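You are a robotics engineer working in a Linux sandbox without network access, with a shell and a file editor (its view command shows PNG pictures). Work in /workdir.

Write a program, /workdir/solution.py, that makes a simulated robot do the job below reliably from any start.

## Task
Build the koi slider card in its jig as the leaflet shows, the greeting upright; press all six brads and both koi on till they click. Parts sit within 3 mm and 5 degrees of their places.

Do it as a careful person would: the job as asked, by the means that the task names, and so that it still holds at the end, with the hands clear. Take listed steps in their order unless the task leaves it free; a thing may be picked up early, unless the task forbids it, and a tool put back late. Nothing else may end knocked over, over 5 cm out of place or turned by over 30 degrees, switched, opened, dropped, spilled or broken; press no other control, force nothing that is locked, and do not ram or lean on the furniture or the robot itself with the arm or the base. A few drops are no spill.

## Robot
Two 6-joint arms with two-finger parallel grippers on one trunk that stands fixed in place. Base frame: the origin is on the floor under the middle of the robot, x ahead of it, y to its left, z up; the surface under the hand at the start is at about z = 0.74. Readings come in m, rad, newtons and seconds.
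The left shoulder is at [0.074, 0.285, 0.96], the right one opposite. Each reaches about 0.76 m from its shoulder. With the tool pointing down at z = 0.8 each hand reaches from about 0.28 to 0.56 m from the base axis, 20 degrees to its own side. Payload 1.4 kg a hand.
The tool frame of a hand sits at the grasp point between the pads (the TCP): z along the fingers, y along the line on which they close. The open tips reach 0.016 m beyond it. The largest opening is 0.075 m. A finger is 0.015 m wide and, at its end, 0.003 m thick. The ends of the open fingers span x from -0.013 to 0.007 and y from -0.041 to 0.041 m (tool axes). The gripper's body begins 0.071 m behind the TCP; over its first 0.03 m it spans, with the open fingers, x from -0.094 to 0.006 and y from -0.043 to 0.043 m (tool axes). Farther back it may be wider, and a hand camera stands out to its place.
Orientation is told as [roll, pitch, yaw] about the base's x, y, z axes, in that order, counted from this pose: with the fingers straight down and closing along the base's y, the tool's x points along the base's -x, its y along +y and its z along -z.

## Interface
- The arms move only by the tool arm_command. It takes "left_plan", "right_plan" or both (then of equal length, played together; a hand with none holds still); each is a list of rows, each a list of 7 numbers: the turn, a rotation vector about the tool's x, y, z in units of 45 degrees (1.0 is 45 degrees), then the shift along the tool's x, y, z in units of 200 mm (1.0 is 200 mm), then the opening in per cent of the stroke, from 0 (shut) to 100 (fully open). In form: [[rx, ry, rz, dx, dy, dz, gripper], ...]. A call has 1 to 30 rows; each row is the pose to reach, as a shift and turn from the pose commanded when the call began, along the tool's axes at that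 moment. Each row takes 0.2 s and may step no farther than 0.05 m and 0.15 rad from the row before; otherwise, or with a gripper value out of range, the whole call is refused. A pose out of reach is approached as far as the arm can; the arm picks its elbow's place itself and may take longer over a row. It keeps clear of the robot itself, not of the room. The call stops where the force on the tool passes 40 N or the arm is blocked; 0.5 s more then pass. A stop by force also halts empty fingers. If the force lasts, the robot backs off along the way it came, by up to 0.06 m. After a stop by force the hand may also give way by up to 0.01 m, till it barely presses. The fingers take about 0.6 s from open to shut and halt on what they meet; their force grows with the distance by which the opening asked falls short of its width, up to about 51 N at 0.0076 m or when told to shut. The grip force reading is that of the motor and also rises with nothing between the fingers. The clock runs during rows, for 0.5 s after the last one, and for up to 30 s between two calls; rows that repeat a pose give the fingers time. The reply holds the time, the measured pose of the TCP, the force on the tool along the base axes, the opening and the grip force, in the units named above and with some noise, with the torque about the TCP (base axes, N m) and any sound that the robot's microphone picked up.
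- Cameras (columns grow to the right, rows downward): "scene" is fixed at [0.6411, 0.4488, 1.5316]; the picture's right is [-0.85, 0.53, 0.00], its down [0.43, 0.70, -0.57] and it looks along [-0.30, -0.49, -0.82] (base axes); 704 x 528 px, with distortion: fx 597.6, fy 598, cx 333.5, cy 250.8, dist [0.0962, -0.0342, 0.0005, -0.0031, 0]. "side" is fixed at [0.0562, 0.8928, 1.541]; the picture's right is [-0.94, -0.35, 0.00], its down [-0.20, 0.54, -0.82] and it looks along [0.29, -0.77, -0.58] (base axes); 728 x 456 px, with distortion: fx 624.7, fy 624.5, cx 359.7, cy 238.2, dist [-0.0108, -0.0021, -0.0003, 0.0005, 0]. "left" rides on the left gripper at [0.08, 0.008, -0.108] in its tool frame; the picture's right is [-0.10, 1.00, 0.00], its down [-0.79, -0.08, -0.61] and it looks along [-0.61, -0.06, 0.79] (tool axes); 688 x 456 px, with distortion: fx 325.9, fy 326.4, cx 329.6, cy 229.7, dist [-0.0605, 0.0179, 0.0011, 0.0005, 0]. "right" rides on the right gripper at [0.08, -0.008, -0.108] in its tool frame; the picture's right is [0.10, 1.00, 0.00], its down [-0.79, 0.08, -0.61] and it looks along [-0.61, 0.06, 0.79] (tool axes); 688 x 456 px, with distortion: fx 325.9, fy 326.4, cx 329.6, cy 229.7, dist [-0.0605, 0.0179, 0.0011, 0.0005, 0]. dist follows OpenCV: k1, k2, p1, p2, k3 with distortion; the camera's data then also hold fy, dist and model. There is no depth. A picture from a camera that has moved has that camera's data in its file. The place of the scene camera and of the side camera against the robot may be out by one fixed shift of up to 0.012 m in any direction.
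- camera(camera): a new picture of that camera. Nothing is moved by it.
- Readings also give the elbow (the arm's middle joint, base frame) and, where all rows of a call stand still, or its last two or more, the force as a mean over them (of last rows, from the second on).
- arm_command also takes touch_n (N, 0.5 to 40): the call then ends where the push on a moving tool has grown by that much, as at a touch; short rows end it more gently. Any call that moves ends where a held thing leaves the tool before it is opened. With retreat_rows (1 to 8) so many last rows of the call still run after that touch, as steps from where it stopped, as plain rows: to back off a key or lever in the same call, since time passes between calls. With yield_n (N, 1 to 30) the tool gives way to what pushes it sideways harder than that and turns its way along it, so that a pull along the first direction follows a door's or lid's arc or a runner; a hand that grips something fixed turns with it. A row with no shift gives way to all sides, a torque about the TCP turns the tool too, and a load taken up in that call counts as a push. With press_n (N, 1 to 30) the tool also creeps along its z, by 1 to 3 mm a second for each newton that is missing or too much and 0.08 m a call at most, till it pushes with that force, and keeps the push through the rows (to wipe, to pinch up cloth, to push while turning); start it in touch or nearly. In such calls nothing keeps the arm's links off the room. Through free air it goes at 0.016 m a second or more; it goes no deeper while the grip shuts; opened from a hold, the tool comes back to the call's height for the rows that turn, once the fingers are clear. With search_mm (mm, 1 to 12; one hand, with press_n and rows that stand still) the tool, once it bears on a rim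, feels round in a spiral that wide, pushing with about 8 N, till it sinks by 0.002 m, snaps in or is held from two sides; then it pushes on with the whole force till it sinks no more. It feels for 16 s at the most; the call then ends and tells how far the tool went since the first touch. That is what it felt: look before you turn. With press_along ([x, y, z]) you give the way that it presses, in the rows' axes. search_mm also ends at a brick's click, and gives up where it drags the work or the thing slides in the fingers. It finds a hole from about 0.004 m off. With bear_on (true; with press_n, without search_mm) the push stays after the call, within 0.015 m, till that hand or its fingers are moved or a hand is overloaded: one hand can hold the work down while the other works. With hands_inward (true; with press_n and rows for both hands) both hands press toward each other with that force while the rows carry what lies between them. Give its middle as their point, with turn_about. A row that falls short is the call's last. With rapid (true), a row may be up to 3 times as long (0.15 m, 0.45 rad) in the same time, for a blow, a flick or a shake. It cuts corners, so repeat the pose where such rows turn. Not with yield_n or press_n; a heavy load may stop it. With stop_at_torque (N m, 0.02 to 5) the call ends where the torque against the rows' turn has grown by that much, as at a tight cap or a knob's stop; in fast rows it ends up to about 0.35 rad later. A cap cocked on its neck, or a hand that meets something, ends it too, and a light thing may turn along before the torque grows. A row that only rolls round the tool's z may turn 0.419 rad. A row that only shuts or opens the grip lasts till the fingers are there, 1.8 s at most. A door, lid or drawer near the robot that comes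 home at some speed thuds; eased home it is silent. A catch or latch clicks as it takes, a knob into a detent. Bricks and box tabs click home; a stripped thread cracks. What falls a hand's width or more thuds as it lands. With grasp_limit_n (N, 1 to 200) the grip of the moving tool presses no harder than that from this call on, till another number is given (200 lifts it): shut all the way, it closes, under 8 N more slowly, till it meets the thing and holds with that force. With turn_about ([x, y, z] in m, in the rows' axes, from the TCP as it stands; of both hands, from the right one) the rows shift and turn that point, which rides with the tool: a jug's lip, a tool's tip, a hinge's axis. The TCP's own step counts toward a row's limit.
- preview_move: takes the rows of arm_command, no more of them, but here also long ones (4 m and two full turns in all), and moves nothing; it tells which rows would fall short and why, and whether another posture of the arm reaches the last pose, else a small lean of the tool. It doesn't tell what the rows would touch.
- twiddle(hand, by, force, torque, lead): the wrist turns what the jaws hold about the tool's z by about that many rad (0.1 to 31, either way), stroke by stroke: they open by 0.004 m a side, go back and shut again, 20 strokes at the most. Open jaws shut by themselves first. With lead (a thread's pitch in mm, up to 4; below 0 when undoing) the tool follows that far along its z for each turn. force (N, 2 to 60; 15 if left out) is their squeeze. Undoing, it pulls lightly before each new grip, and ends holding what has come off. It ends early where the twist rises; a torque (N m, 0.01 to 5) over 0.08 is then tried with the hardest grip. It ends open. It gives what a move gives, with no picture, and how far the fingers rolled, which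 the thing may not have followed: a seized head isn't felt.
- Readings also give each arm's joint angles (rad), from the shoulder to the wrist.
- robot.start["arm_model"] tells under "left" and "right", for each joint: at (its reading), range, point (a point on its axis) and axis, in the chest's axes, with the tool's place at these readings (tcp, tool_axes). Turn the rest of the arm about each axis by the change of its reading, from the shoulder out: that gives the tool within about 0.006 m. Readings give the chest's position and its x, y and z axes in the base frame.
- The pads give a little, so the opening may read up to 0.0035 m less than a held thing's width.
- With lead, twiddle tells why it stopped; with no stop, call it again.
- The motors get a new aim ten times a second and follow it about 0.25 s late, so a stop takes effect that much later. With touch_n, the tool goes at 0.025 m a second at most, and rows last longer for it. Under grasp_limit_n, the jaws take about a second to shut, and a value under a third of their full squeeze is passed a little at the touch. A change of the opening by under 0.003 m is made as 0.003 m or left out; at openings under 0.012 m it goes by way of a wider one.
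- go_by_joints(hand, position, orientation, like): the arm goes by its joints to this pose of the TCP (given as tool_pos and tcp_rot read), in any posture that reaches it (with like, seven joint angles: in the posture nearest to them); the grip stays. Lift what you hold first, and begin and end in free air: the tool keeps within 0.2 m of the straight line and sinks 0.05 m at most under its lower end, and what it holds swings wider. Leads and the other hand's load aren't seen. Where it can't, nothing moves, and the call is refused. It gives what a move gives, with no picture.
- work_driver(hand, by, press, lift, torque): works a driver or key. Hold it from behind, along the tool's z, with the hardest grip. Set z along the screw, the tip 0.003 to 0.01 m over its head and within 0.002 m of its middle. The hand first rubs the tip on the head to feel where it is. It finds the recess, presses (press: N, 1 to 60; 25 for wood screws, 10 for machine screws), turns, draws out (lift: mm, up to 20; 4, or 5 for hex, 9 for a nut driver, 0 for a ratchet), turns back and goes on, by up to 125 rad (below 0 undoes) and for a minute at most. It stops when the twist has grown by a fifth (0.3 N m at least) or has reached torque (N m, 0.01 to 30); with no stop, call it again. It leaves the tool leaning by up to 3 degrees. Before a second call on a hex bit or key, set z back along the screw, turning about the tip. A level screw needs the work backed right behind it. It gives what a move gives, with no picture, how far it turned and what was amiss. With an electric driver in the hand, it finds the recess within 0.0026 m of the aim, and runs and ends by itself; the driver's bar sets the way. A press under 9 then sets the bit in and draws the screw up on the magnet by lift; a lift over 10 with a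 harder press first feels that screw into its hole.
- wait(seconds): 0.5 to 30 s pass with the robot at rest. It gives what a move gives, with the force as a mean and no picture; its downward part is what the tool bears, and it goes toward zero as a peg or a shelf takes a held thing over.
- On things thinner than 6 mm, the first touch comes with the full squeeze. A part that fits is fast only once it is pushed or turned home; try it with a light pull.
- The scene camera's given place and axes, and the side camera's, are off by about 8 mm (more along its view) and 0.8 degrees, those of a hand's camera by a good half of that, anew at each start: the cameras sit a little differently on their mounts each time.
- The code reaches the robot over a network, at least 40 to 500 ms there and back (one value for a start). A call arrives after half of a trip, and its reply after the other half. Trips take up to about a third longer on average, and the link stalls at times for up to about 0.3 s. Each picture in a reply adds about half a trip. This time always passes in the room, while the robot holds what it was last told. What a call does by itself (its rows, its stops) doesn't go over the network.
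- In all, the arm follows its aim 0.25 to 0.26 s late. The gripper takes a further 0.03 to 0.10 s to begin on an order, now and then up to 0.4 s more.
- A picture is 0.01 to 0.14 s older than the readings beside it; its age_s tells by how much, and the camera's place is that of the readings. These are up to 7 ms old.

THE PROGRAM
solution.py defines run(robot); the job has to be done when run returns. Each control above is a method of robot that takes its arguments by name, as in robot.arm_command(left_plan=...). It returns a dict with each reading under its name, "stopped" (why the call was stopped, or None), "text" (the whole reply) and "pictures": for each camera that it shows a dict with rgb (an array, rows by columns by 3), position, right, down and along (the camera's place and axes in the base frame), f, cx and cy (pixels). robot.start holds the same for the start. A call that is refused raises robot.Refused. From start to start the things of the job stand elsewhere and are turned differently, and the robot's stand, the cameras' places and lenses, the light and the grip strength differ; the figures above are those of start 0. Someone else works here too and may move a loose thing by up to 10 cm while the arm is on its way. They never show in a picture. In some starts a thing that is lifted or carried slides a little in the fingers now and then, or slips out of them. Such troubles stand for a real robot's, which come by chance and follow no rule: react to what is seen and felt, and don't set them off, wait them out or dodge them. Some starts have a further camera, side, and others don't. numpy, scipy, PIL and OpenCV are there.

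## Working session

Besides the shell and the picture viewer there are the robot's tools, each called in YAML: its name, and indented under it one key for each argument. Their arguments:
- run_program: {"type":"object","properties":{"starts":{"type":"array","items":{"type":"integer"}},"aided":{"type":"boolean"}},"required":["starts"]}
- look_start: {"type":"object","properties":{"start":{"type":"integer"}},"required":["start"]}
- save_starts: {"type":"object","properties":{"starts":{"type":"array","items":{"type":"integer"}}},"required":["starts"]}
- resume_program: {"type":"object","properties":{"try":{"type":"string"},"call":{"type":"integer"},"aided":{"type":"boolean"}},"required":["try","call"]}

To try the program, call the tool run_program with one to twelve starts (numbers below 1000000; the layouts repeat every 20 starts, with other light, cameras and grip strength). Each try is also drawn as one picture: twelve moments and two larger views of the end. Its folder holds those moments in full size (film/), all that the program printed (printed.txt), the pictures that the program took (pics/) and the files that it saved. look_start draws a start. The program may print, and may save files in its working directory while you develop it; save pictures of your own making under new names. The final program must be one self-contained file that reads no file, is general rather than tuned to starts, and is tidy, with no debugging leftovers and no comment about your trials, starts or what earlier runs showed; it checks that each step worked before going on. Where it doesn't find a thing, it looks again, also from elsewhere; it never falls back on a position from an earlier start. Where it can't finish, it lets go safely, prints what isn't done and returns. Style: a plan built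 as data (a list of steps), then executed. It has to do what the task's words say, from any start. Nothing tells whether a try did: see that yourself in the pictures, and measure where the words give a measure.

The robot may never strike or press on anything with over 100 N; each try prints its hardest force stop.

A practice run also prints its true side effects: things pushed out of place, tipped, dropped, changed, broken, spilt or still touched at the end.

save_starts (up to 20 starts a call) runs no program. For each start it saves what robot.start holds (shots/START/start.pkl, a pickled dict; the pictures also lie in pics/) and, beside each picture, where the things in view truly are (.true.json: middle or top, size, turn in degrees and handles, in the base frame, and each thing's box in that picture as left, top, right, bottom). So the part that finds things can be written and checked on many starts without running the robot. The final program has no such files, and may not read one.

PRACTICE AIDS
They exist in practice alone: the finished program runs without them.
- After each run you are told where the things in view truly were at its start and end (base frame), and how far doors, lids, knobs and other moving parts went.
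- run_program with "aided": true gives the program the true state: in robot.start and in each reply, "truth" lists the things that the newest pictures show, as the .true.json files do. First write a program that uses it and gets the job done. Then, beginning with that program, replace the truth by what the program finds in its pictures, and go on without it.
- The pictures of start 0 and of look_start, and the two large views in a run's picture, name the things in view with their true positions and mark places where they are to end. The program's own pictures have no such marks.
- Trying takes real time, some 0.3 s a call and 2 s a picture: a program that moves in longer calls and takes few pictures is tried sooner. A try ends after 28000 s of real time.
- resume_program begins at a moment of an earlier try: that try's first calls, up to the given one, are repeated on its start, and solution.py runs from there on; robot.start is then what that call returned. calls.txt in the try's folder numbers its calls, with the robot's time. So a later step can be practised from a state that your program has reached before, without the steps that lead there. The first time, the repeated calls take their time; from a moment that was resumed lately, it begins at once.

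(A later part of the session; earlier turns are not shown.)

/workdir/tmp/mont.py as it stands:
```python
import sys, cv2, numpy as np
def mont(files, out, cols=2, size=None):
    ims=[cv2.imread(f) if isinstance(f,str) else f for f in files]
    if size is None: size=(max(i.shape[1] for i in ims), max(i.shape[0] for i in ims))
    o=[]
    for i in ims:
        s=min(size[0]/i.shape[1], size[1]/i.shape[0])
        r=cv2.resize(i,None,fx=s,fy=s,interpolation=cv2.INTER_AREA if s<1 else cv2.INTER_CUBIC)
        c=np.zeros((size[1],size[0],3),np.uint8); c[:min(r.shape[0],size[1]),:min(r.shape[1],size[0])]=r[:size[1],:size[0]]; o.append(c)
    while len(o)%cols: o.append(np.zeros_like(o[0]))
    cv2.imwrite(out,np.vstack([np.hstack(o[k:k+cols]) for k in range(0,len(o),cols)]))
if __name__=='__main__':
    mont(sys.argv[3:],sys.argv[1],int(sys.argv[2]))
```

View /workdir/tmp/m1.png

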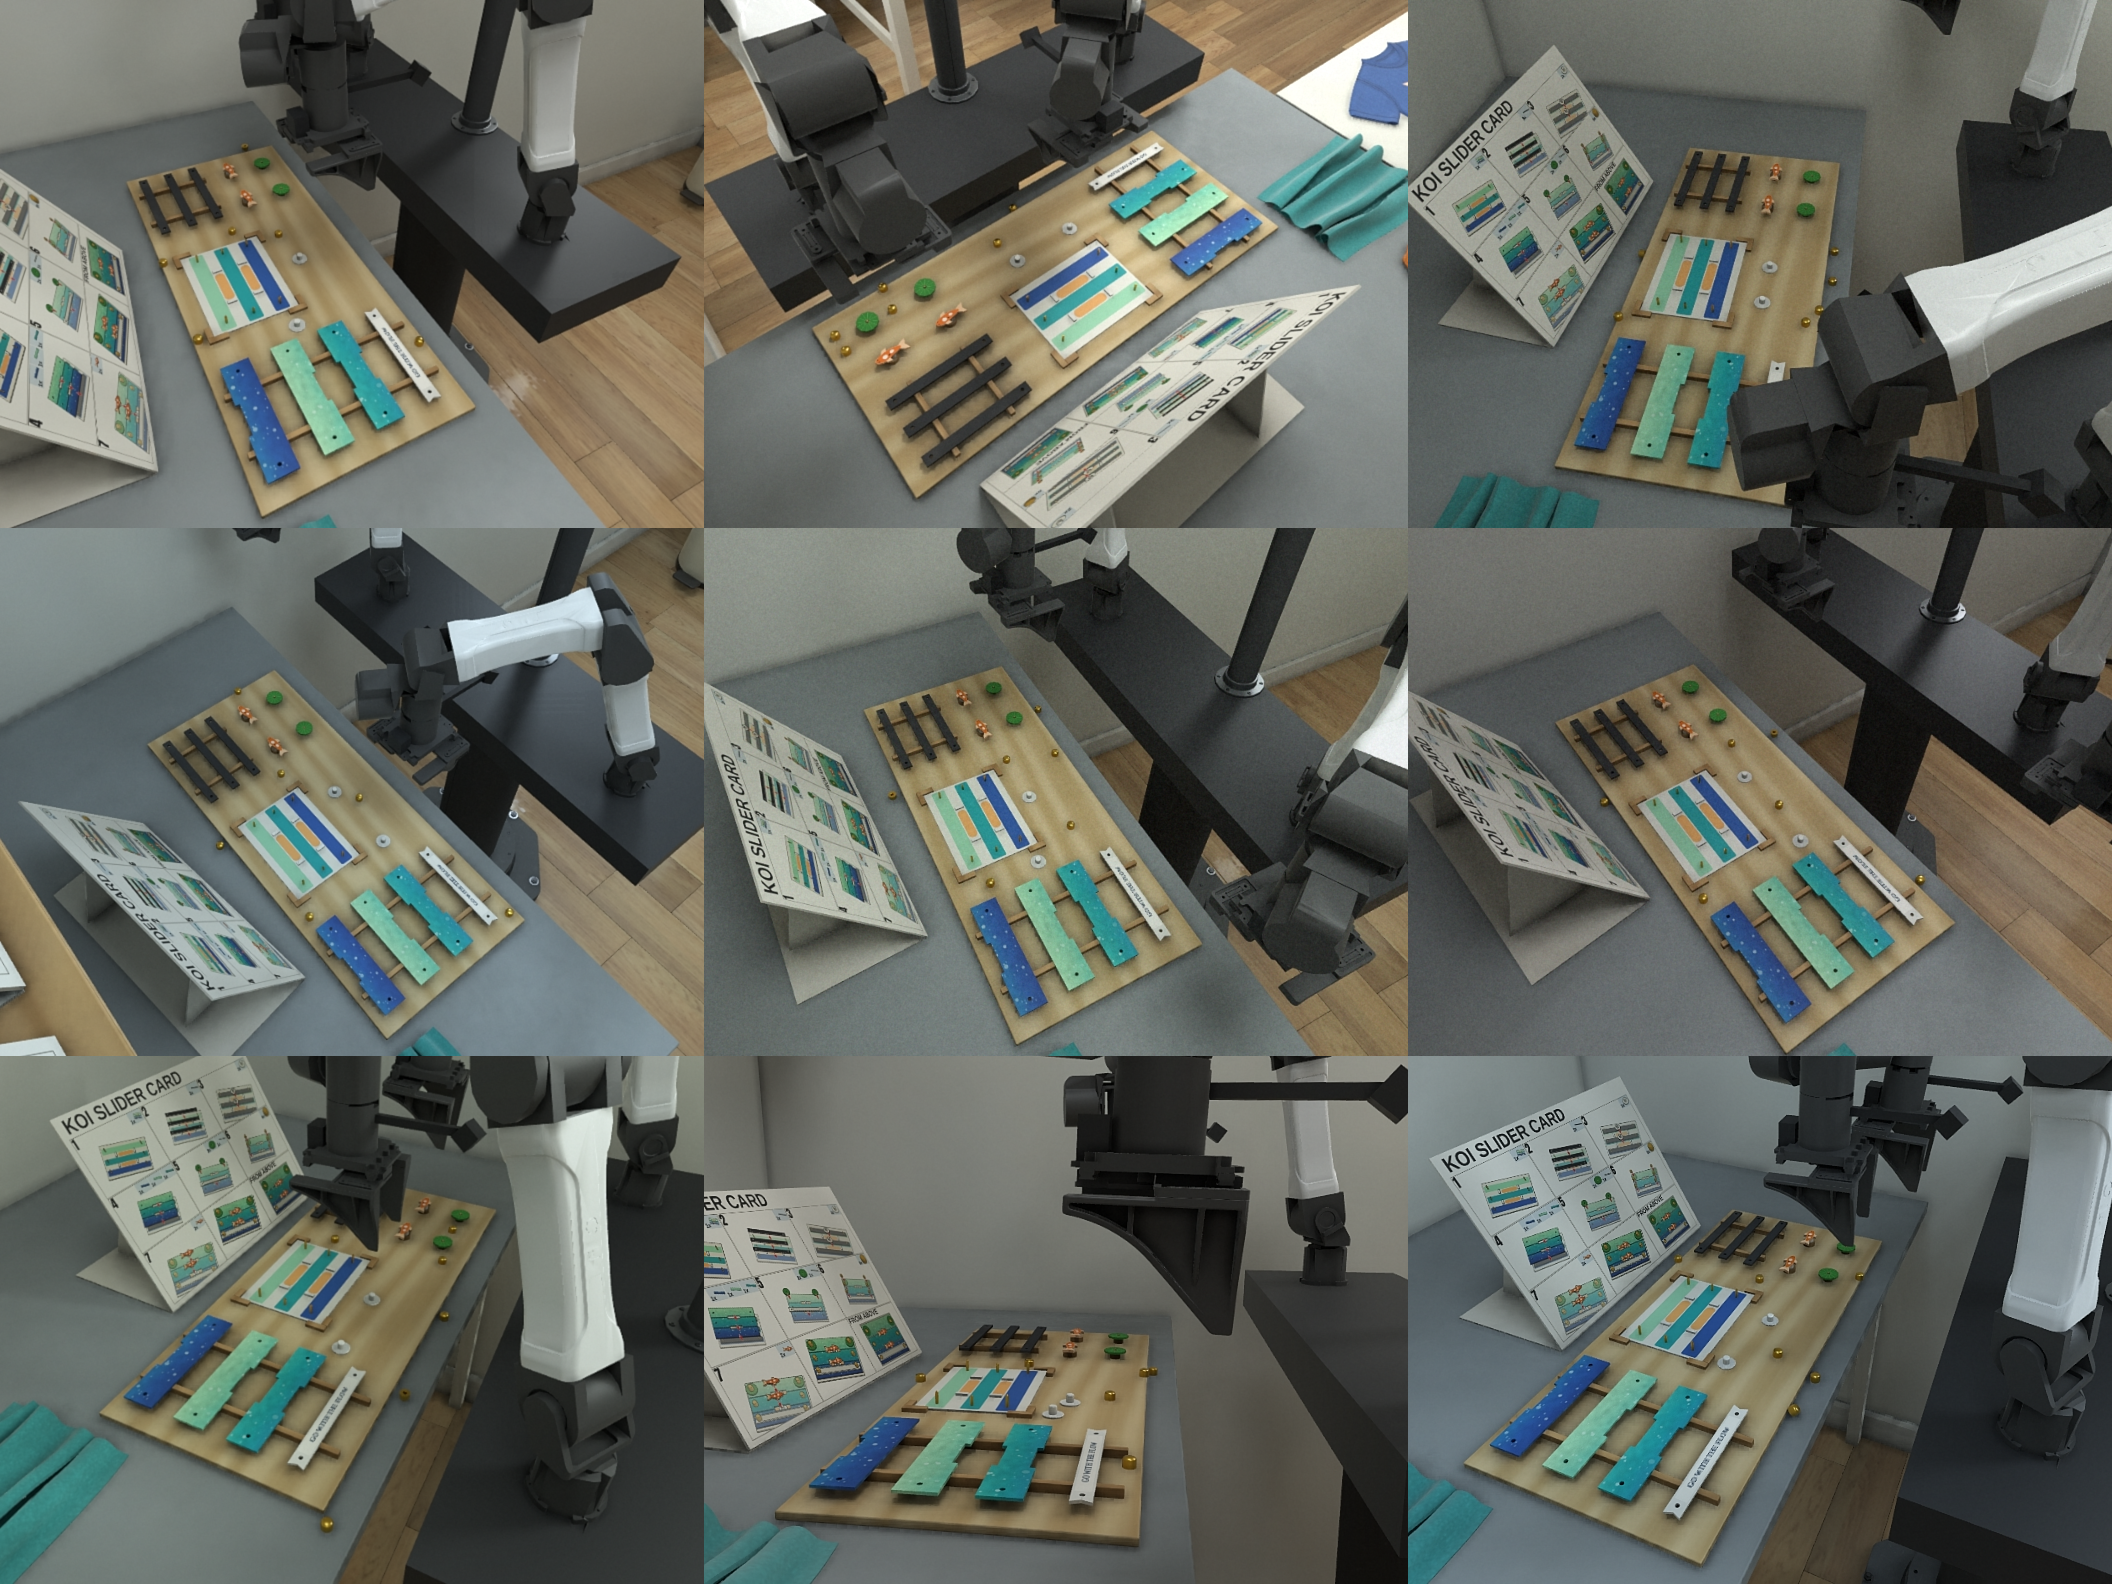

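```bash
cd /workdir; cat > tmp/base.py <<'E'
import numpy as np, pickle, cv2
from scipy.spatial.transform import Rotation as Rot
R0=np.diag([-1.,1.,-1.])
def Rof(rpy): return Rot.from_euler('xyz',rpy).as_matrix()@R0
class Arm:
    def __init__(s,robot,side):
        s.r=robot; s.side=side; st=robot.start
        s.p=np.array(st[side+'_tool_pos']); s.R=Rof(st[side+'_tcp_rot']); s.g=100*st[side+'_width']/0.075; s.g=min(100,max(0,s.g)); s.last=st
    def rows(s,p,R,g,step=0.045,turn=0.14,hold=0):
        d=s.R.T@(np.array(p)-s.p); rv=Rot.from_matrix(s.R.T@R).as_rotvec()
        n=max(1,int(np.ceil(np.linalg.norm(d)/step)),int(np.ceil(np.linalg.norm(rv)/turn)))
        ks=[(i+1)/n for i in range(n)]+[1]*hold
        return [[*(rv*k/(np.pi/4)),*(d*k/0.2),g] for k in ks]
    def move(s,p=None,rpy=None,g=None,step=0.045,hold=0,**kw):
        p=s.p if p is None else np.array(p,float); R=s.R if rpy is None else Rof(rpy); g=s.g if g is None else g
        rows=[[float(v) for v in r] for r in s.rows(p,R,g,step,hold=hold)]
        rep=s.r.arm_command(**{s.side+'_plan':rows},**kw)
        s.p,s.R,s.g,s.last=p,R,g,rep
        return rep
E
cat tmp/base.py > solution.py; cat >> solution.py <<'E'
def run(robot):
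    print([m for m in dir(robot) if not m.startswith('_')])
    L=Arm(robot,'left'); R=Arm(robot,'right')
    rep=L.move([0.30,0.35,0.98],[0,0,0])
    print(rep['text']); print(rep.keys(), rep['pictures'].keys())
    log=[]
    for p,rpy in [([0.45,-0.10,1.05],[0,-0.6,0]),([0.58,-0.12,1.02],[0,-0.8,0]),([0.58,0.0,1.02],[0,-0.8,0]),([0.60,-0.12,0.93],[0,-0.8,0]),([0.60,0.0,0.93],[0,-0.8,0]),
                  ([0.52,-0.05,0.86],[0,0,0]),([0.45,-0.05,0.80],[0,0,0]),([0.40,-0.28,0.82],[0,0,0]),([0.53,-0.28,0.82],[0,0,0])]:
        rep=R.move(p,rpy,hold=1)
        print(p,rpy,rep['right_tool_pos'],rep['right_tcp_rot'],rep['stopped'],rep['time'],list(rep['pictures']))
        rep=robot.camera(camera='right'); log.append(rep)
    print(rep['text'])
    print(robot.preview_move(right_plan=[[0,0,0,-1,0,0,100]]))
    pickle.dump(log,open('log.pkl','wb'))
E
```

```text
(no output)
```

run_program:
  starts: [0]
  aided: true

```text
start 0: the program ran to its end; ended at 18 s after 20 calls; force stops 0; side effects: none; picture: runs/002_start0/film.png
truly, at the start (base frame, m): black spacer strip middle [0.559, -0.3, 0.761], turned -90.0 degrees; black spacer strip middle [0.511, -0.3, 0.761], turned -90.0 degrees; black spacer strip middle [0.463, -0.3, 0.761], turned -90.0 degrees; mint green inked band middle [0.472, 0.19, 0.76], turned -90.0 degrees; teal inked band middle [0.397, 0.19, 0.76], turned -90.0 degrees; blue inked band middle [0.547, 0.19, 0.76], turned -90.0 degrees; greeting banner middle [0.327, 0.19, 0.76], turned -90.0 degrees; lily pad middle [0.327, -0.245, 0.76], turned -90.0 degrees; white slider middle [0.383, -0.036, 0.755], turned -130.0 degrees; lily pad middle [0.327, -0.345, 0.76], turned -90.0 degrees; white slider middle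 [0.382, 0.015, 0.755], turned 57.0 degrees; orange koi middle [0.397, -0.242, 0.761], turned -90.0 degrees; orange koi middle [0.397, -0.342, 0.761], turned -90.0 degrees; gold brad middle [0.39, -0.174, 0.754], turned -125.0 degrees; gold brad middle [0.598, 0.039, 0.745], turned -145.0 degrees; gold brad middle [0.313, -0.137, 0.754], turned -117.0 degrees
truly, at the end (base frame, m): black spacer strip middle [0.559, -0.3, 0.761], turned -90.0 degrees; black spacer strip middle [0.511, -0.3, 0.761], turned -90.0 degrees; black spacer strip middle [0.463, -0.3, 0.761], turned -90.0 degrees; mint green inked band middle [0.472, 0.19, 0.76], turned -90.0 degrees; teal inked band middle [0.397, 0.19, 0.76], turned -90.0 degrees; blue inked band middle [0.547, 0.19, 0.76], turned -90.0 degrees; greeting banner middle [0.327, 0.19, 0.76], turned -90.0 degrees; lily pad middle [0.327, -0.245, 0.76], turned -90.0 degrees; white slider middle [0.383, -0.036, 0.755], turned -130.0 degrees; lily pad middle [0.327, -0.345, 0.76], turned -90.0 degrees; white slider middle [0.382, 0.015, 0.755], turned 57.0 degrees; orange koi middle [0.397, -0.242, 0.761], turned -90.0 degrees; orange koi middle [0.397, -0.342, 0.761], turned -90.0 degrees; gold brad middle [0.39, -0.174, 0.754], turned -125.0 degrees; gold brad middle [0.598, 0.039, 0.745], turned -145.0 degrees; gold brad middle [0.313, -0.137, 0.754], turned -117.0 degrees
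rt': "row 1 (row 1: the arm can't take that pose from this posture; short by 0.149 m and 0.0 rad; no clear posture reaches the last pose from here)", 'truth': [{'name': 'black spacer strip', 'centre': [0.559, -0.3, 0.761], 'size': [0.17, 0.016, 0.004], 'yaw': -90.0, 'tilt': 0, 'foot_top_z': [0.759, 0.763]}, {'name': 'black spacer strip', 'centre': [0.511, -0.3, 0.761], 'size': [0.17, 0.016, 0.004], 'yaw': -90.0, 'tilt': 0, 'foot_top_z': [0.759, 0.763]}, {'name': 'black spacer strip', 'centre': [0.463, -0.3, 0.761], 'size': [0.17, 0.016, 0.004], 'yaw': -90.0, 'tilt': 0, 'foot_top_z': [0.759, 0.763]}, {'name': 'mint green inked band', 'centre': [0.472, 0.19, 0.76], 'size': [0.178, 0.042, 0.003], 'yaw': -90.0, 'tilt': 0, 'foot_top_z': [0.759, 0.762]}, {'name': 'teal inked band', 'centre': [0.397, 0.19, 0.76], 'size': [0.178, 0.042, 0.003], 'yaw': -90.0, 'tilt': 0, 'foot_top_z': [0.759, 0.762]}, {'name': 'blue inked band', 'centre': [0.547, 0.19, 0.76], 'size': [0.178, 0.042, 0.003], 'yaw': -90.0, 'tilt': 0, 'foot_top_z': [0.759, 0.762]}, {'name': 'greeting banner', 'centre': [0.327, 0.19, 0.76], 'size': [0.17, 0.02, 0.003], 'yaw': -90.0, 'tilt': 0, 'foot_top_z': [0.759, 0.762]}, {'name': 'lily pad', 'centre': [0.327, -0.245, 0.76], 'size': [0.034, 0.032, 0.003], 'yaw': -90.0, 'tilt': 0, 'foot_top_z': [0.759, 0.762]}, {'name': 'white slider', 'centre': [0.383, -0.036, 0.755], 'size': [0.026, 0.026, 0.013], 'yaw': -130.0, 'tilt': 0, 'foot_top_z': [0.749, 0.762]}, {'name': 'lily pad', 'centre': [0.327, -0.345, 0.76], 'size': [0.034, 0.032, 0.003], 'yaw': -90.0, 'tilt': 0, 'foot_top_z': [0.759, 0.762]}, {'name': 'white slider', 'centre': [0.382, 0.015, 0.755], 'size': [0.026, 0.026, 0.013], 'yaw': 57.0, 'tilt': 0, 'foot_top_z': [0.749, 0.762]}, {'name': 'orange koi', 'centre':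 [0.397, -0.242, 0.761], 'size': [0.051, 0.023, 0.009], 'yaw': -90.0, 'tilt': 0, 'foot_top_z': [0.757, 0.766]}, {'name': 'orange koi', 'centre': [0.397, -0.342, 0.761], 'size': [0.051, 0.023, 0.009], 'yaw': -90.0, 'tilt': 0, 'foot_top_z': [0.757, 0.766]}, {'name': 'gold brad', 'centre': [0.39, -0.174, 0.754], 'size': [0.014, 0.014, 0.011], 'yaw': -125.0, 'tilt': 0, 'foot_top_z': [0.749, 0.76]}, {'name': 'gold brad', 'centre': [0.598, 0.039, 0.745], 'size': [0.014, 0.014, 0.011], 'yaw': -145.0, 'tilt': 0, 'foot_top_z': [0.74, 0.751]}, {'name': 'gold brad', 'centre': [0.313, -0.137, 0.754], 'size': [0.014, 0.014, 0.011], 'yaw': -117.0, 'tilt': 0, 'foot_top_z': [0.749, 0.76]}], 'pictures': {}}
```

```bash
cd /workdir/runs/002_start0; ls -R . | head -70; cut -c1-400 printed.txt; cat calls.txt | cut -c1-200
```

```text
.:
calls.txt
film
film.png
log.pkl
pics
printed.txt
solution.py

./film:
00_0s.png
01_0s.png
02_6s.png
03_6s.png
04_6s.png
05_11s.png
06_11s.png
07_16s.png
08_16s.png
09_16s.png
10_18s.png
11_18s.png

./pics:
000_left.json
000_left.png
000_right.json
000_right.png
000_scene.json
000_scene.png
000_side.json
000_side.png
003_right.json
003_right.png
006_right.json
006_right.png
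008_right.json
008_right.png
010_right.json
010_right.png
012_right.json
012_right.png
015_right.json
015_right.png
017_right.json
017_right.png
020_right.json
020_right.png
022_right.json
022_right.png
['Refused', 'start']
time: 2.2
left_tool_pos: [0.2985, 0.3514, 0.9788]
left_tcp_rot: [0.005, -0.007, -0.002]
left_force: [-2.3, 0.4, -1.6]
left_moment: [0.05, -0.04, 0.01]
left_width: 0.075
left_grasp_force: 0.0
left_joint angles: [-0.178, 0.049, 0.0, 1.778, 1.306, 1.574, -0.18]
left_elbow: [0.0921, 0.306, 1.2242]
right_tool_pos: [0.3248, -0.2235, 0.9615]
right_tcp_rot: [0.004, 0.004, -0.002]
right_force: [0.3, -0.7, 0.0]
right_moment: [-0.07, 0.03, -0.04]
right_width: 0.075
right_grasp_force: 0.1
right_joint angles: [0.241, 0.18, 0.0, 1.703, 1.262, 1.566, 0.241]
right_elbow: [0.125, -0.284, 1.2201]
left joints allow a turn about the tool's z of: [1.92, -2.269]
chest position: [-0.0, 0.0001, 0.96]
chest axes: [[1.0, 0.0, 0.0], [0.0, 1.0, 0.0], [0.0, 0.0, 1.0]]
dict_keys(['stopped', 'text', 'time', 'left_tool_pos', 'left_tcp_rot', 'left_force', 'left_moment', 'left_width', 'left_grasp_force', 'left_joint angles', 'left_elbow', 'right_tool_pos', 'right_tcp_rot', 'right_force', 'right_moment', 'right_width', 'right_grasp_force', 'right_joint angles', 'right_elbow', "left joints allow a turn about the tool's z of", 'chest position', 'chest axes', 'truth', '
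[0.45, -0.1, 1.05] [0, -0.6, 0] [0.4491, -0.1017, 1.05] [0.002, -0.597, 0.003] None 4.1 []
[0.58, -0.12, 1.02] [0, -0.8, 0] [0.5795, -0.1219, 1.0209] [-0.004, -0.801, 0.0] None 5.8 []
[0.58, 0.0, 1.02] [0, -0.8, 0] [0.5755, -0.0227, 1.0104] [-0.026, -0.773, 0.026] None 7.2 []
[0.6, -0.12, 0.93] [0, -0.8, 0] [0.5936, -0.1433, 0.9216] [-0.014, -0.782, 0.007] None 9.1 []
[0.6, 0.0, 0.93] [0, -0.8, 0] [0.5976, -0.02, 0.9313] [-0.002, -0.801, 0.007] None 10.7 []
[0.52, -0.05, 0.86] [0, 0, 0] [0.5598, -0.0443, 0.8879] [-0.024, -0.436, 0.012] None 12.3 []
[0.45, -0.05, 0.8] [0, 0, 0] [0.5306, -0.0405, 0.823] [0.016, -0.489, -0.004] None 14.0 []
[0.4, -0.28, 0.82] [0, 0, 0] [0.4757, -0.2725, 0.8076] [-0.005, -0.463, -0.002] None 16.2 []
[0.53, -0.28, 0.82] [0, 0, 0] [0.5901, -0.2723, 0.8715] [-0.003, -0.469, 0.0] None 17.8 []
taken
{'stopped': None, 'text': "right hand would fall short: row 1 (row 1: the arm can't take that pose from this posture; short by 0.149 m and 0.0 rad; no clear posture reaches the last pose from here)", 'right hand would fall short': "row 1 (row 1: the arm can't take that pose from this posture; short by 0.149 m and 0.0 rad; no clear posture reaches the last pose from here)", 'truth': [{'name': 'blac
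1 2.2 s arm_command
2 4.1 s arm_command
3 4.2 s camera
4 5.8 s arm_command
5 5.9 s camera
6 7.2 s arm_command
7 7.4 s camera
8 9.1 s arm_command
9 9.2 s camera
10 10.7 s arm_command
11 10.8 s camera
12 12.3 s arm_command
13 12.4 s camera
14 14.0 s arm_command
15 14.1 s camera
16 16.2 s arm_command
17 16.3 s camera
18 17.8 s arm_command
19 17.9 s camera
20 18.1 s preview_move
```

```bash
cd /workdir; python3 tmp/mont.py tmp/m1.png 3 runs/002_start0/pics/0{03,06,08,10,12,15,17,20,22}_right.png; python3 - <<'E'
import pickle
log=pickle.load(open('/workdir/runs/002_start0/log.pkl','rb'))
print(log[0].keys()); print(log[0]['text'])
E
```

```text
dict_keys(['stopped', 'text', 'taken', 'truth', 'pictures'])
taken
```

View /workdir/tmp/m1.png

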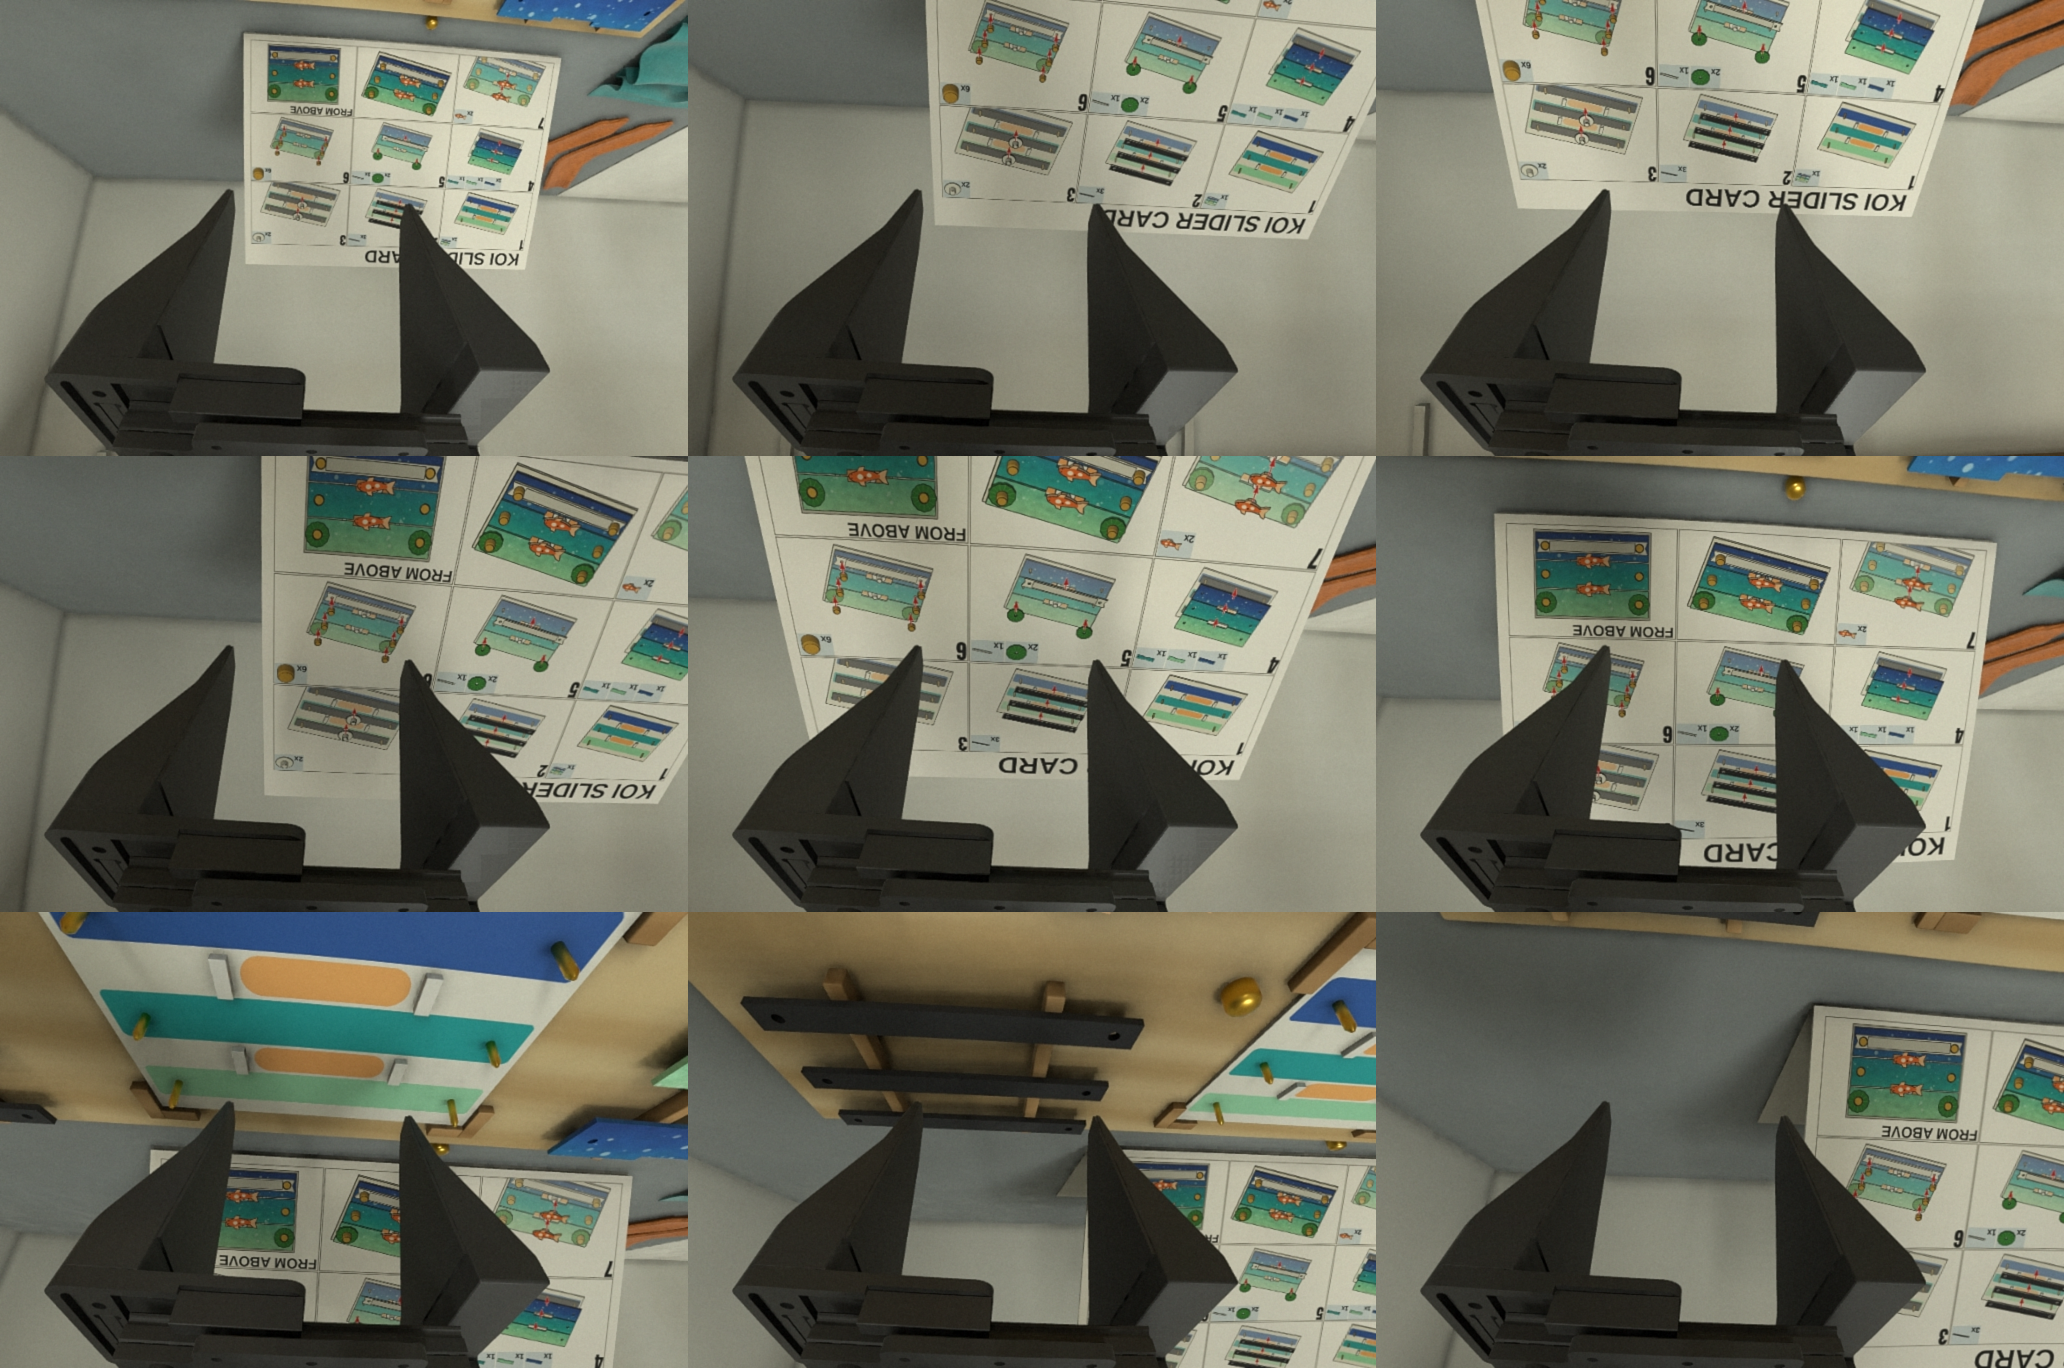

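```bash
cd /workdir; python3 - <<'E'
import cv2,numpy as np
def crop(f,x0,y0,x1,y1,s=3):
    im=cv2.imread(f)[y0:y1,x0:x1]; return cv2.rotate(cv2.resize(im,None,fx=s,fy=s,interpolation=cv2.INTER_LANCZOS4),cv2.ROTATE_180)
d='runs/002_start0/pics/'
a=crop(d+'008_right.png',100,0,620,220,3.5); b=crop(d+'012_right.png',60,0,680,230,2.935); c=crop(d+'015_right.png',110,55,630,200,3.5)
w=min(a.shape[1],b.shape[1],c.shape[1])
cv2.imwrite('tmp/m1.png',np.vstack([a[:,:w],b[:,:w],c[:,:w]]))
E
```

```text
(no output)
```

View /workdir/tmp/m1.png

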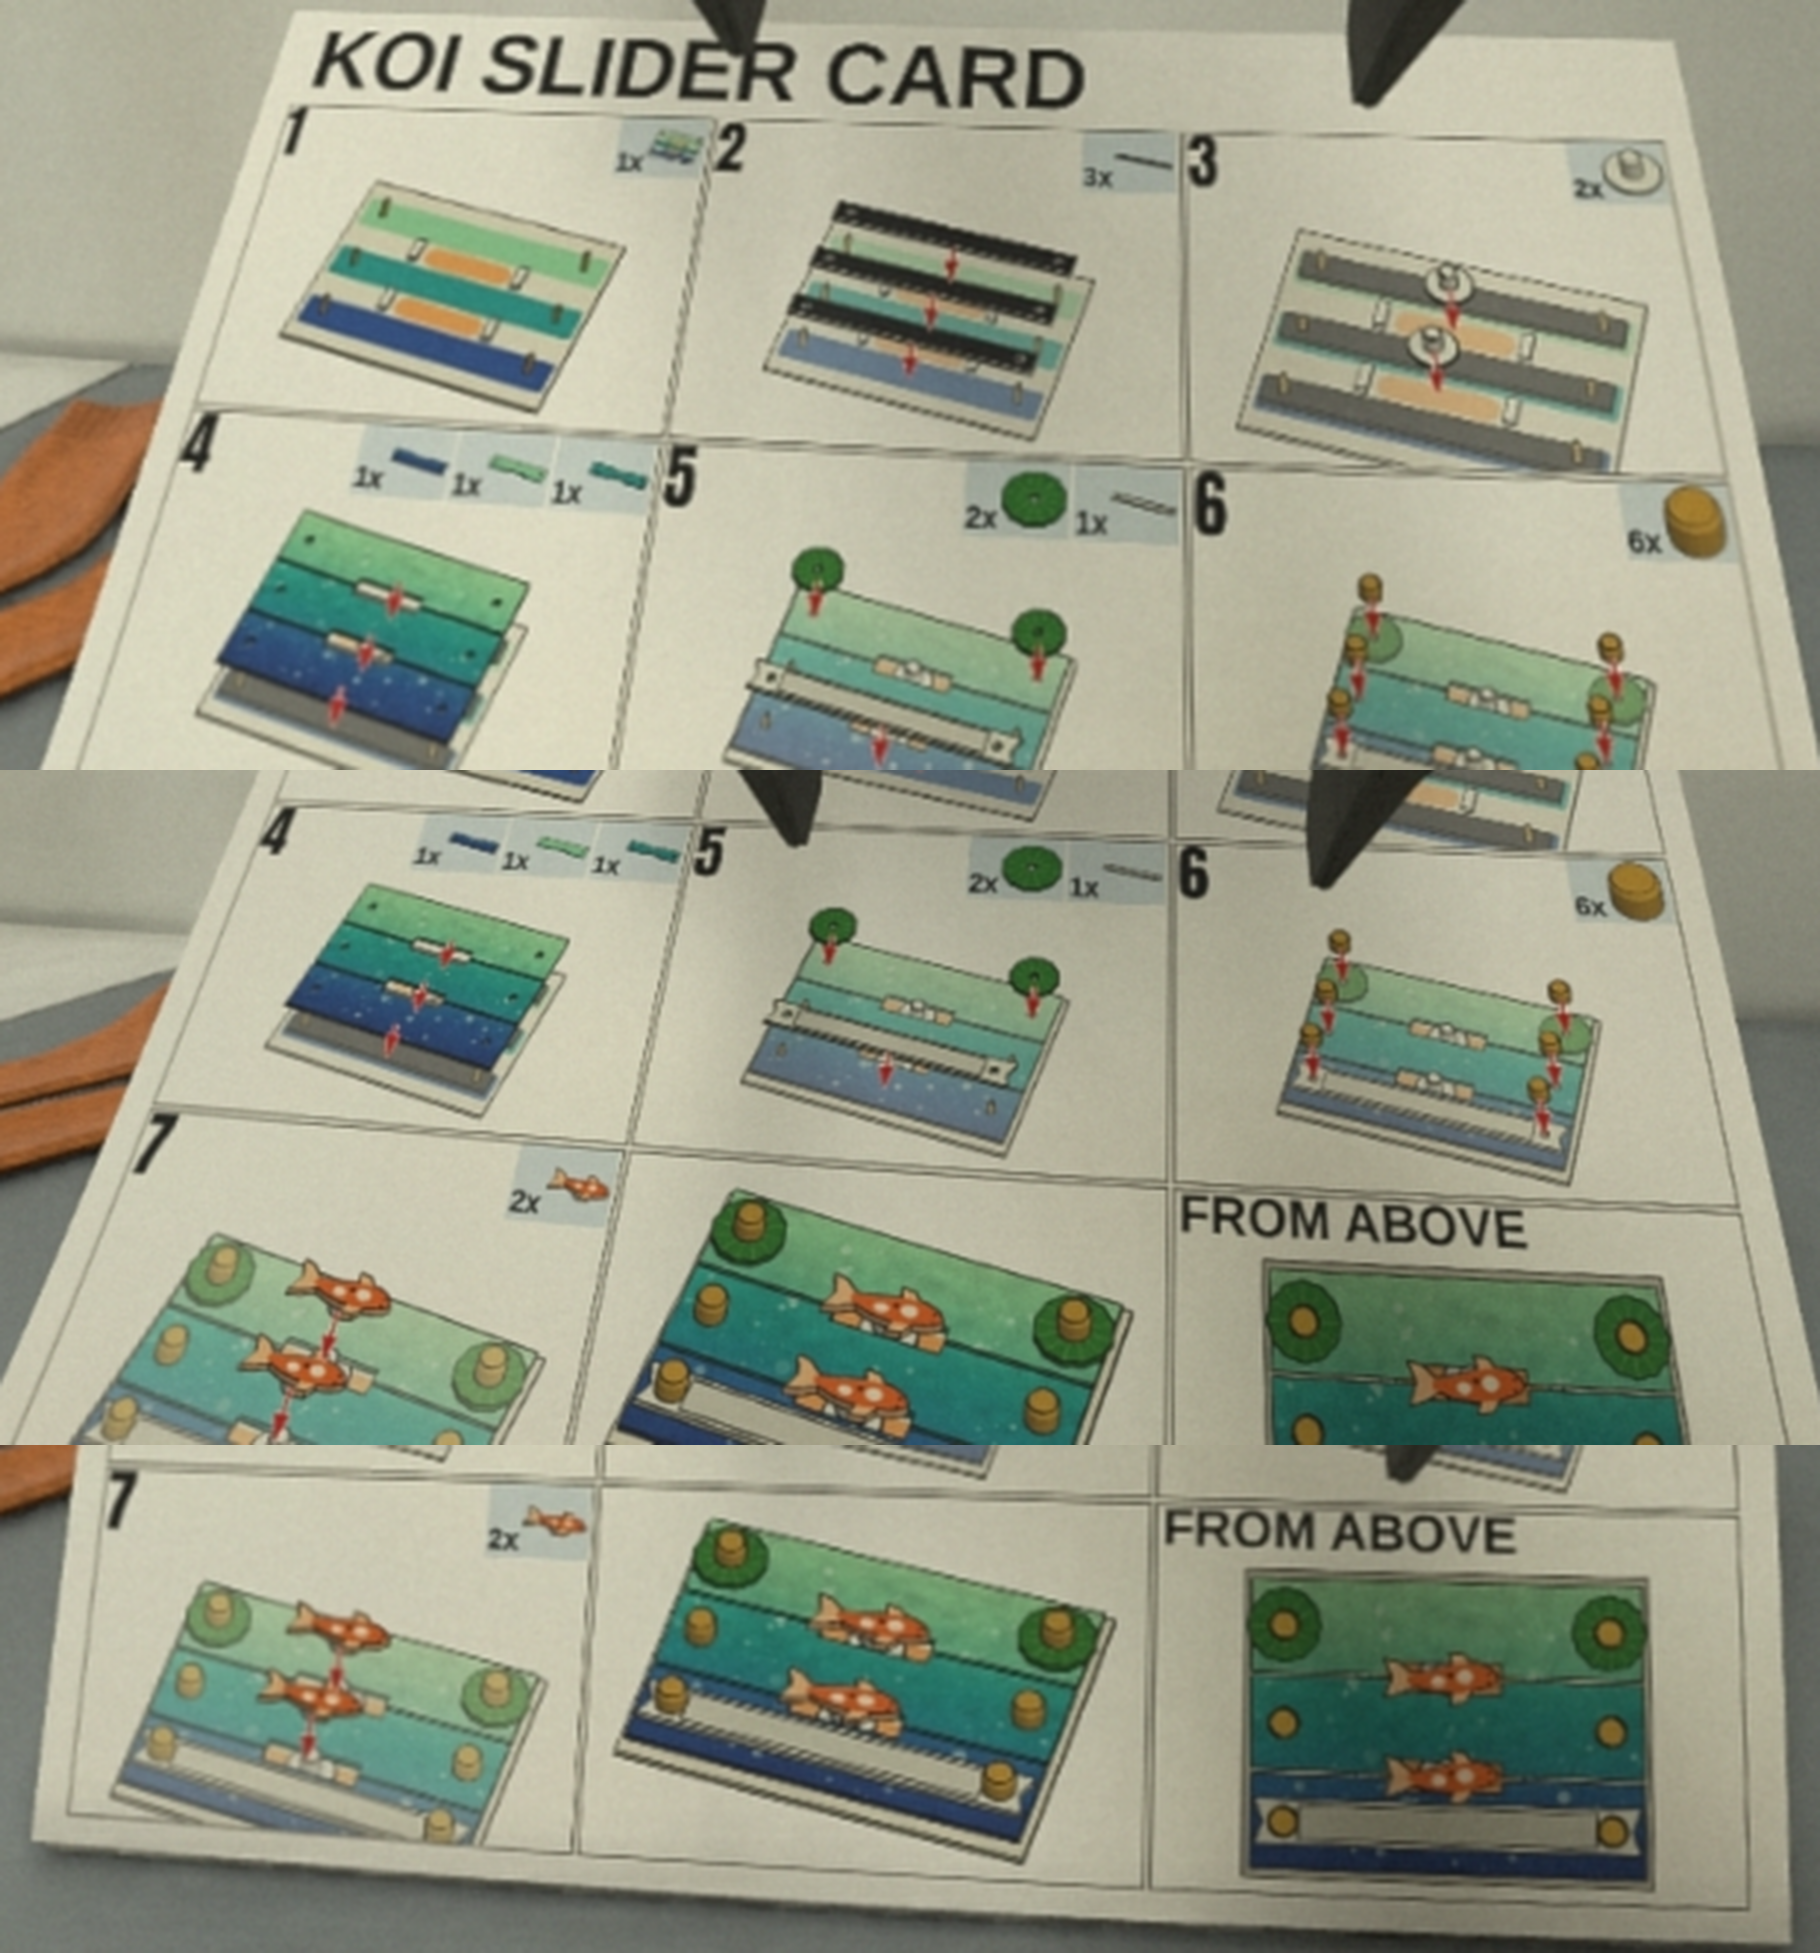

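```bash
cd /workdir; cat > tmp/kin.py <<'E'
import numpy as np, pickle
from scipy.spatial.transform import Rotation as Rot
R0=np.diag([-1.,1.,-1.])
def Rof(rpy): return Rot.from_euler('xyz',rpy).as_matrix()@R0
def rv(v): return Rot.from_rotvec(v).as_matrix()
J=[0,1,3,4,5,6]
class Kin:
    def __init__(s,st,side):
        m=st['arm_model'][side]; s.at=np.array(m['at'])[J]; s.rng=np.array(m['range'])[J]
        c=np.array(st['chest position']); c=np.array([0,0,0.96])
        s.pt=np.array(m['point'])[J]+c; s.ax=np.array(m['axis'])[J]; s.ax/=np.linalg.norm(s.ax,axis=1)[:,None]
        s.tcp=np.array(m['tcp'])+c; s.R=Rot.from_matrix(np.array(m['tool_axes']).T).as_matrix()
    def fk(s,q,jac=False):
        R=np.eye(3); t=np.zeros(3); P=[];A=[]
        for i in range(6):
            p=R@s.pt[i]+t; a=R@s.ax[i]; P.append(p);A.append(a)
            Q=rv(a*(q[i]-s.at[i])); R=Q@R; t=Q@(t-p)+p
        p=R@s.tcp+t; Rt=R@s.R
        if jac:
            P=np.array(P);A=np.array(A)
            return p,Rt,np.vstack([np.cross(A,p-P).T,A.T]),P
        return p,Rt
    def ik(s,p,R,q0=None,it=60):
        q=(s.at if q0 is None else q0).copy()
        for _ in range(it):
            pp,RR,Jm,_=s.fk(q,True); e=np.r_[p-pp,0.2*Rot.from_matrix(R@RR.T).as_rotvec()]
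            Jm=Jm*np.array([1,1,1,.2,.2,.2])[:,None]
            if np.linalg.norm(e)<1e-6: break
            d=np.linalg.solve(Jm.T@Jm+1e-5*np.eye(6),Jm.T@e); d*=min(1,0.3/np.abs(d).max())
            q=np.clip(q+d,s.rng[:,0],s.rng[:,1])
        return q,np.linalg.norm(e)
if __name__=='__main__':
    np.set_printoptions(precision=4,suppress=True,linewidth=150)
    st=pickle.load(open('shots/0/start.pkl','rb'))
    for side in('left','right'):
        k=Kin(st,side); print(side); p,R,_,P=k.fk(np.zeros(6),True); print(P,p,R)
        for s in range(1,6):
            s2=pickle.load(open(f'shots/{s}/start.pkl','rb')); p,R=k.fk(np.array(s2[side+'_joint angles'])[J])
            print(p-s2[side+'_tool_pos'],Rot.from_matrix(R@Rof(s2[side+'_tcp_rot']).T).as_rotvec())
    k=Kin(st,'right')
    for e in np.arange(2.2,3.06,0.1):
        _,_,_,P=k.fk(np.array([0,1.3,e,0,1.57,0]),True); print(round(e,2),np.linalg.norm(P[3]-P[1]))
E
python3 tmp/kin.py
```

```text
left
[[ 0.06    0.3     0.9191]
 [ 0.08    0.3     0.96  ]
 [ 0.08    0.3     1.224 ]
 [ 0.02    0.3     1.469 ]
 [-0.0195  0.3     1.543 ]
 [ 0.02    0.2647  1.543 ]] [0.064  0.1337 1.543 ] [[ 1.      0.0001  0.    ]
 [ 0.     -0.     -1.    ]
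 [-0.0001  1.     -0.    ]]
[ 0.0001 -0.0003 -0.    ] [ 0.0012 -0.0003  0.0001]
[0.0005 0.     0.0001] [-0.0001 -0.0007  0.0011]
[-0.0002 -0.0002  0.    ] [-0.0022  0.0008  0.0001]
[-0.0002  0.0004  0.0001] [ 0.0006 -0.      0.0001]
[0.0003 0.     0.0001] [-0.0002 -0.002   0.0001]
right
[[ 0.06   -0.3     0.9191]
 [ 0.08   -0.3     0.96  ]
 [ 0.08   -0.3     1.224 ]
 [ 0.0199 -0.3     1.469 ]
 [-0.0196 -0.3001  1.5431]
 [ 0.0199 -0.2648  1.543 ]] [ 0.0639 -0.1338  1.543 ] [[ 1.     -0.0001  0.0001]
 [-0.0001  0.      1.    ]
 [-0.0001 -1.      0.    ]]
[-0.0003 -0.0002 -0.0002] [-0.0008 -0.0007 -0.0002]
[-0.0006 -0.0002 -0.0001] [ 0.0011  0.0017 -0.0002]
[ 0.0002  0.0001 -0.    ] [-0.0012 -0.0005  0.0008]
[-0.0003 -0.0001  0.0002] [-0.0011  0.0011 -0.0012]
[-0.0004 -0.     -0.0005] [-0.0025  0.0008  0.0009]
2.2 0.28776415461710453
2.3 0.26600441217014764
2.4 0.24358478172052098
2.5 0.22056281938979216
2.6 0.19699834617833345
2.7 0.17295384732608637
2.8 0.14849542440379893
2.9 0.12369509939868163
3.0 0.09863691420502639
```

```bash
cd /workdir; cat > tmp/reach.py <<'E'
from kin import *
st=pickle.load(open('shots/0/start.pkl','rb'))
K={s:Kin(st,s) for s in('left','right')}
def ok(side,p,R):
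    k=K[side]; b=np.array([0.06,0.3 if side=='left' else -0.3])
    az=np.arctan2(p[1]-b[1],p[0]-b[0]); yaw=np.arctan2(-R[1,0],-R[0,0])
    q0=np.array([az if side=='right' else -az,0.9,1.2,0.9,1.57,0])
    q0[5]=np.clip((az-yaw)*(1 if side=='right' else -1),-2,2)
    q,e=k.ik(np.array(p),R,q0,40); return e<1e-4 and q[2]>0.45,q
for name,p in [('strip far',(0.659,-0.3,0.775)),('strip far6',(0.659,-0.15,0.775)),('blue',(0.647,0.19,0.775)),('blue',(0.647,0.34,0.775)),('row far 3',(0.645,-0.055,0.785)),('row far 6',(0.645,0.095,0.785)),('row far 9',(0.595,0.145,0.785)),('row far 0',(0.545,-0.055,0.785)),('row far 11',(0.595,-0.055,0.785)),('row far 13',(0.545,0.145,0.785))]:
  for side in K:
    for yaw in (np.pi/2,-np.pi/2):
        res=[]
        for ty in (-40,-20,0,20,40):
            for tx in range(0,50,2):
                R=rv([0,-np.radians(tx),0])@rv([np.radians(ty),0,0])@Rof([0,0,yaw])
                o,q=ok(side,p,R)
                if o: break
            res.append(tx if o else '-')
        print(name,p,side,round(np.degrees(yaw)),res)
E
cd tmp && ln -sfn ../shots shots && python3 reach.py
```

```text
strip far (0.659, -0.3, 0.775) left 90 ['-', '-', '-', '-', '-']
strip far (0.659, -0.3, 0.775) left -90 ['-', '-', '-', '-', '-']
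strip far (0.659, -0.3, 0.775) right 90 [36, 22, 18, 18, 22]
strip far (0.659, -0.3, 0.775) right -90 [22, 18, 18, 22, 36]
strip far6 (0.659, -0.15, 0.775) left 90 ['-', '-', '-', '-', '-']
strip far6 (0.659, -0.15, 0.775) left -90 ['-', '-', '-', '-', '-']
strip far6 (0.659, -0.15, 0.775) right 90 ['-', 40, 26, 20, 18]
strip far6 (0.659, -0.15, 0.775) right -90 ['-', 26, 20, 18, 24]
blue (0.647, 0.19, 0.775) left 90 [20, 16, 16, 20, 28]
blue (0.647, 0.19, 0.775) left -90 [14, 16, 20, 30, '-']
blue (0.647, 0.19, 0.775) right 90 ['-', '-', '-', '-', '-']
blue (0.647, 0.19, 0.775) right -90 ['-', '-', '-', '-', '-']
blue (0.647, 0.34, 0.775) left 90 [38, 22, 16, 14, 16]
blue (0.647, 0.34, 0.775) left -90 [22, 16, 14, 18, 26]
blue (0.647, 0.34, 0.775) right 90 ['-', '-', '-', '-', '-']
blue (0.647, 0.34, 0.775) right -90 ['-', '-', '-', '-', '-']
row far 3 (0.645, -0.055, 0.785) left 90 [28, 30, 40, '-', '-']
row far 3 (0.645, -0.055, 0.785) left -90 [30, 40, '-', '-', '-']
row far 3 (0.645, -0.055, 0.785) right 90 ['-', '-', 36, 24, 18]
row far 3 (0.645, -0.055, 0.785) right -90 ['-', 34, 24, 18, 18]
row far 6 (0.645, 0.095, 0.785) left 90 [18, 16, 20, 28, '-']
row far 6 (0.645, 0.095, 0.785) left -90 [16, 20, 30, 46, '-']
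row far 6 (0.645, 0.095, 0.785) right 90 ['-', '-', '-', '-', 36]
row far 6 (0.645, 0.095, 0.785) right -90 ['-', '-', 48, 38, 36]
row far 9 (0.595, 0.145, 0.785) left 90 [2, 2, 6, 12, '-']
row far 9 (0.595, 0.145, 0.785) left -90 [2, 6, 12, 22, 48]
row far 9 (0.595, 0.145, 0.785) right 90 ['-', '-', '-', '-', 32]
row far 9 (0.595, 0.145, 0.785) right -90 ['-', '-', '-', 42, 34]
row far 0 (0.545, -0.055, 0.785) left 90 [16, 26, '-', '-', '-']
row far 0 (0.545, -0.055, 0.785) left -90 [2, 14, 34, '-', '-']
row far 0 (0.545, -0.055, 0.785) right 90 ['-', 28, 10, 0, 0]
row far 0 (0.545, -0.055, 0.785) right -90 ['-', '-', 0, 0, 0]
row far 11 (0.595, -0.055, 0.785) left 90 [8, 16, 46, '-', '-']
row far 11 (0.595, -0.055, 0.785) left -90 [14, 28, 46, '-', '-']
row far 11 (0.595, -0.055, 0.785) right 90 ['-', 42, 22, 12, 4]
row far 11 (0.595, -0.055, 0.785) right -90 ['-', '-', 12, 6, 0]
row far 13 (0.545, 0.145, 0.785) left 90 [0, 0, 0, 0, '-']
row far 13 (0.545, 0.145, 0.785) left -90 [0, 0, 0, 10, 30]
row far 13 (0.545, 0.145, 0.785) right 90 ['-', '-', '-', 36, 16]
row far 13 (0.545, 0.145, 0.785) right -90 ['-', '-', '-', 48, 40]
```

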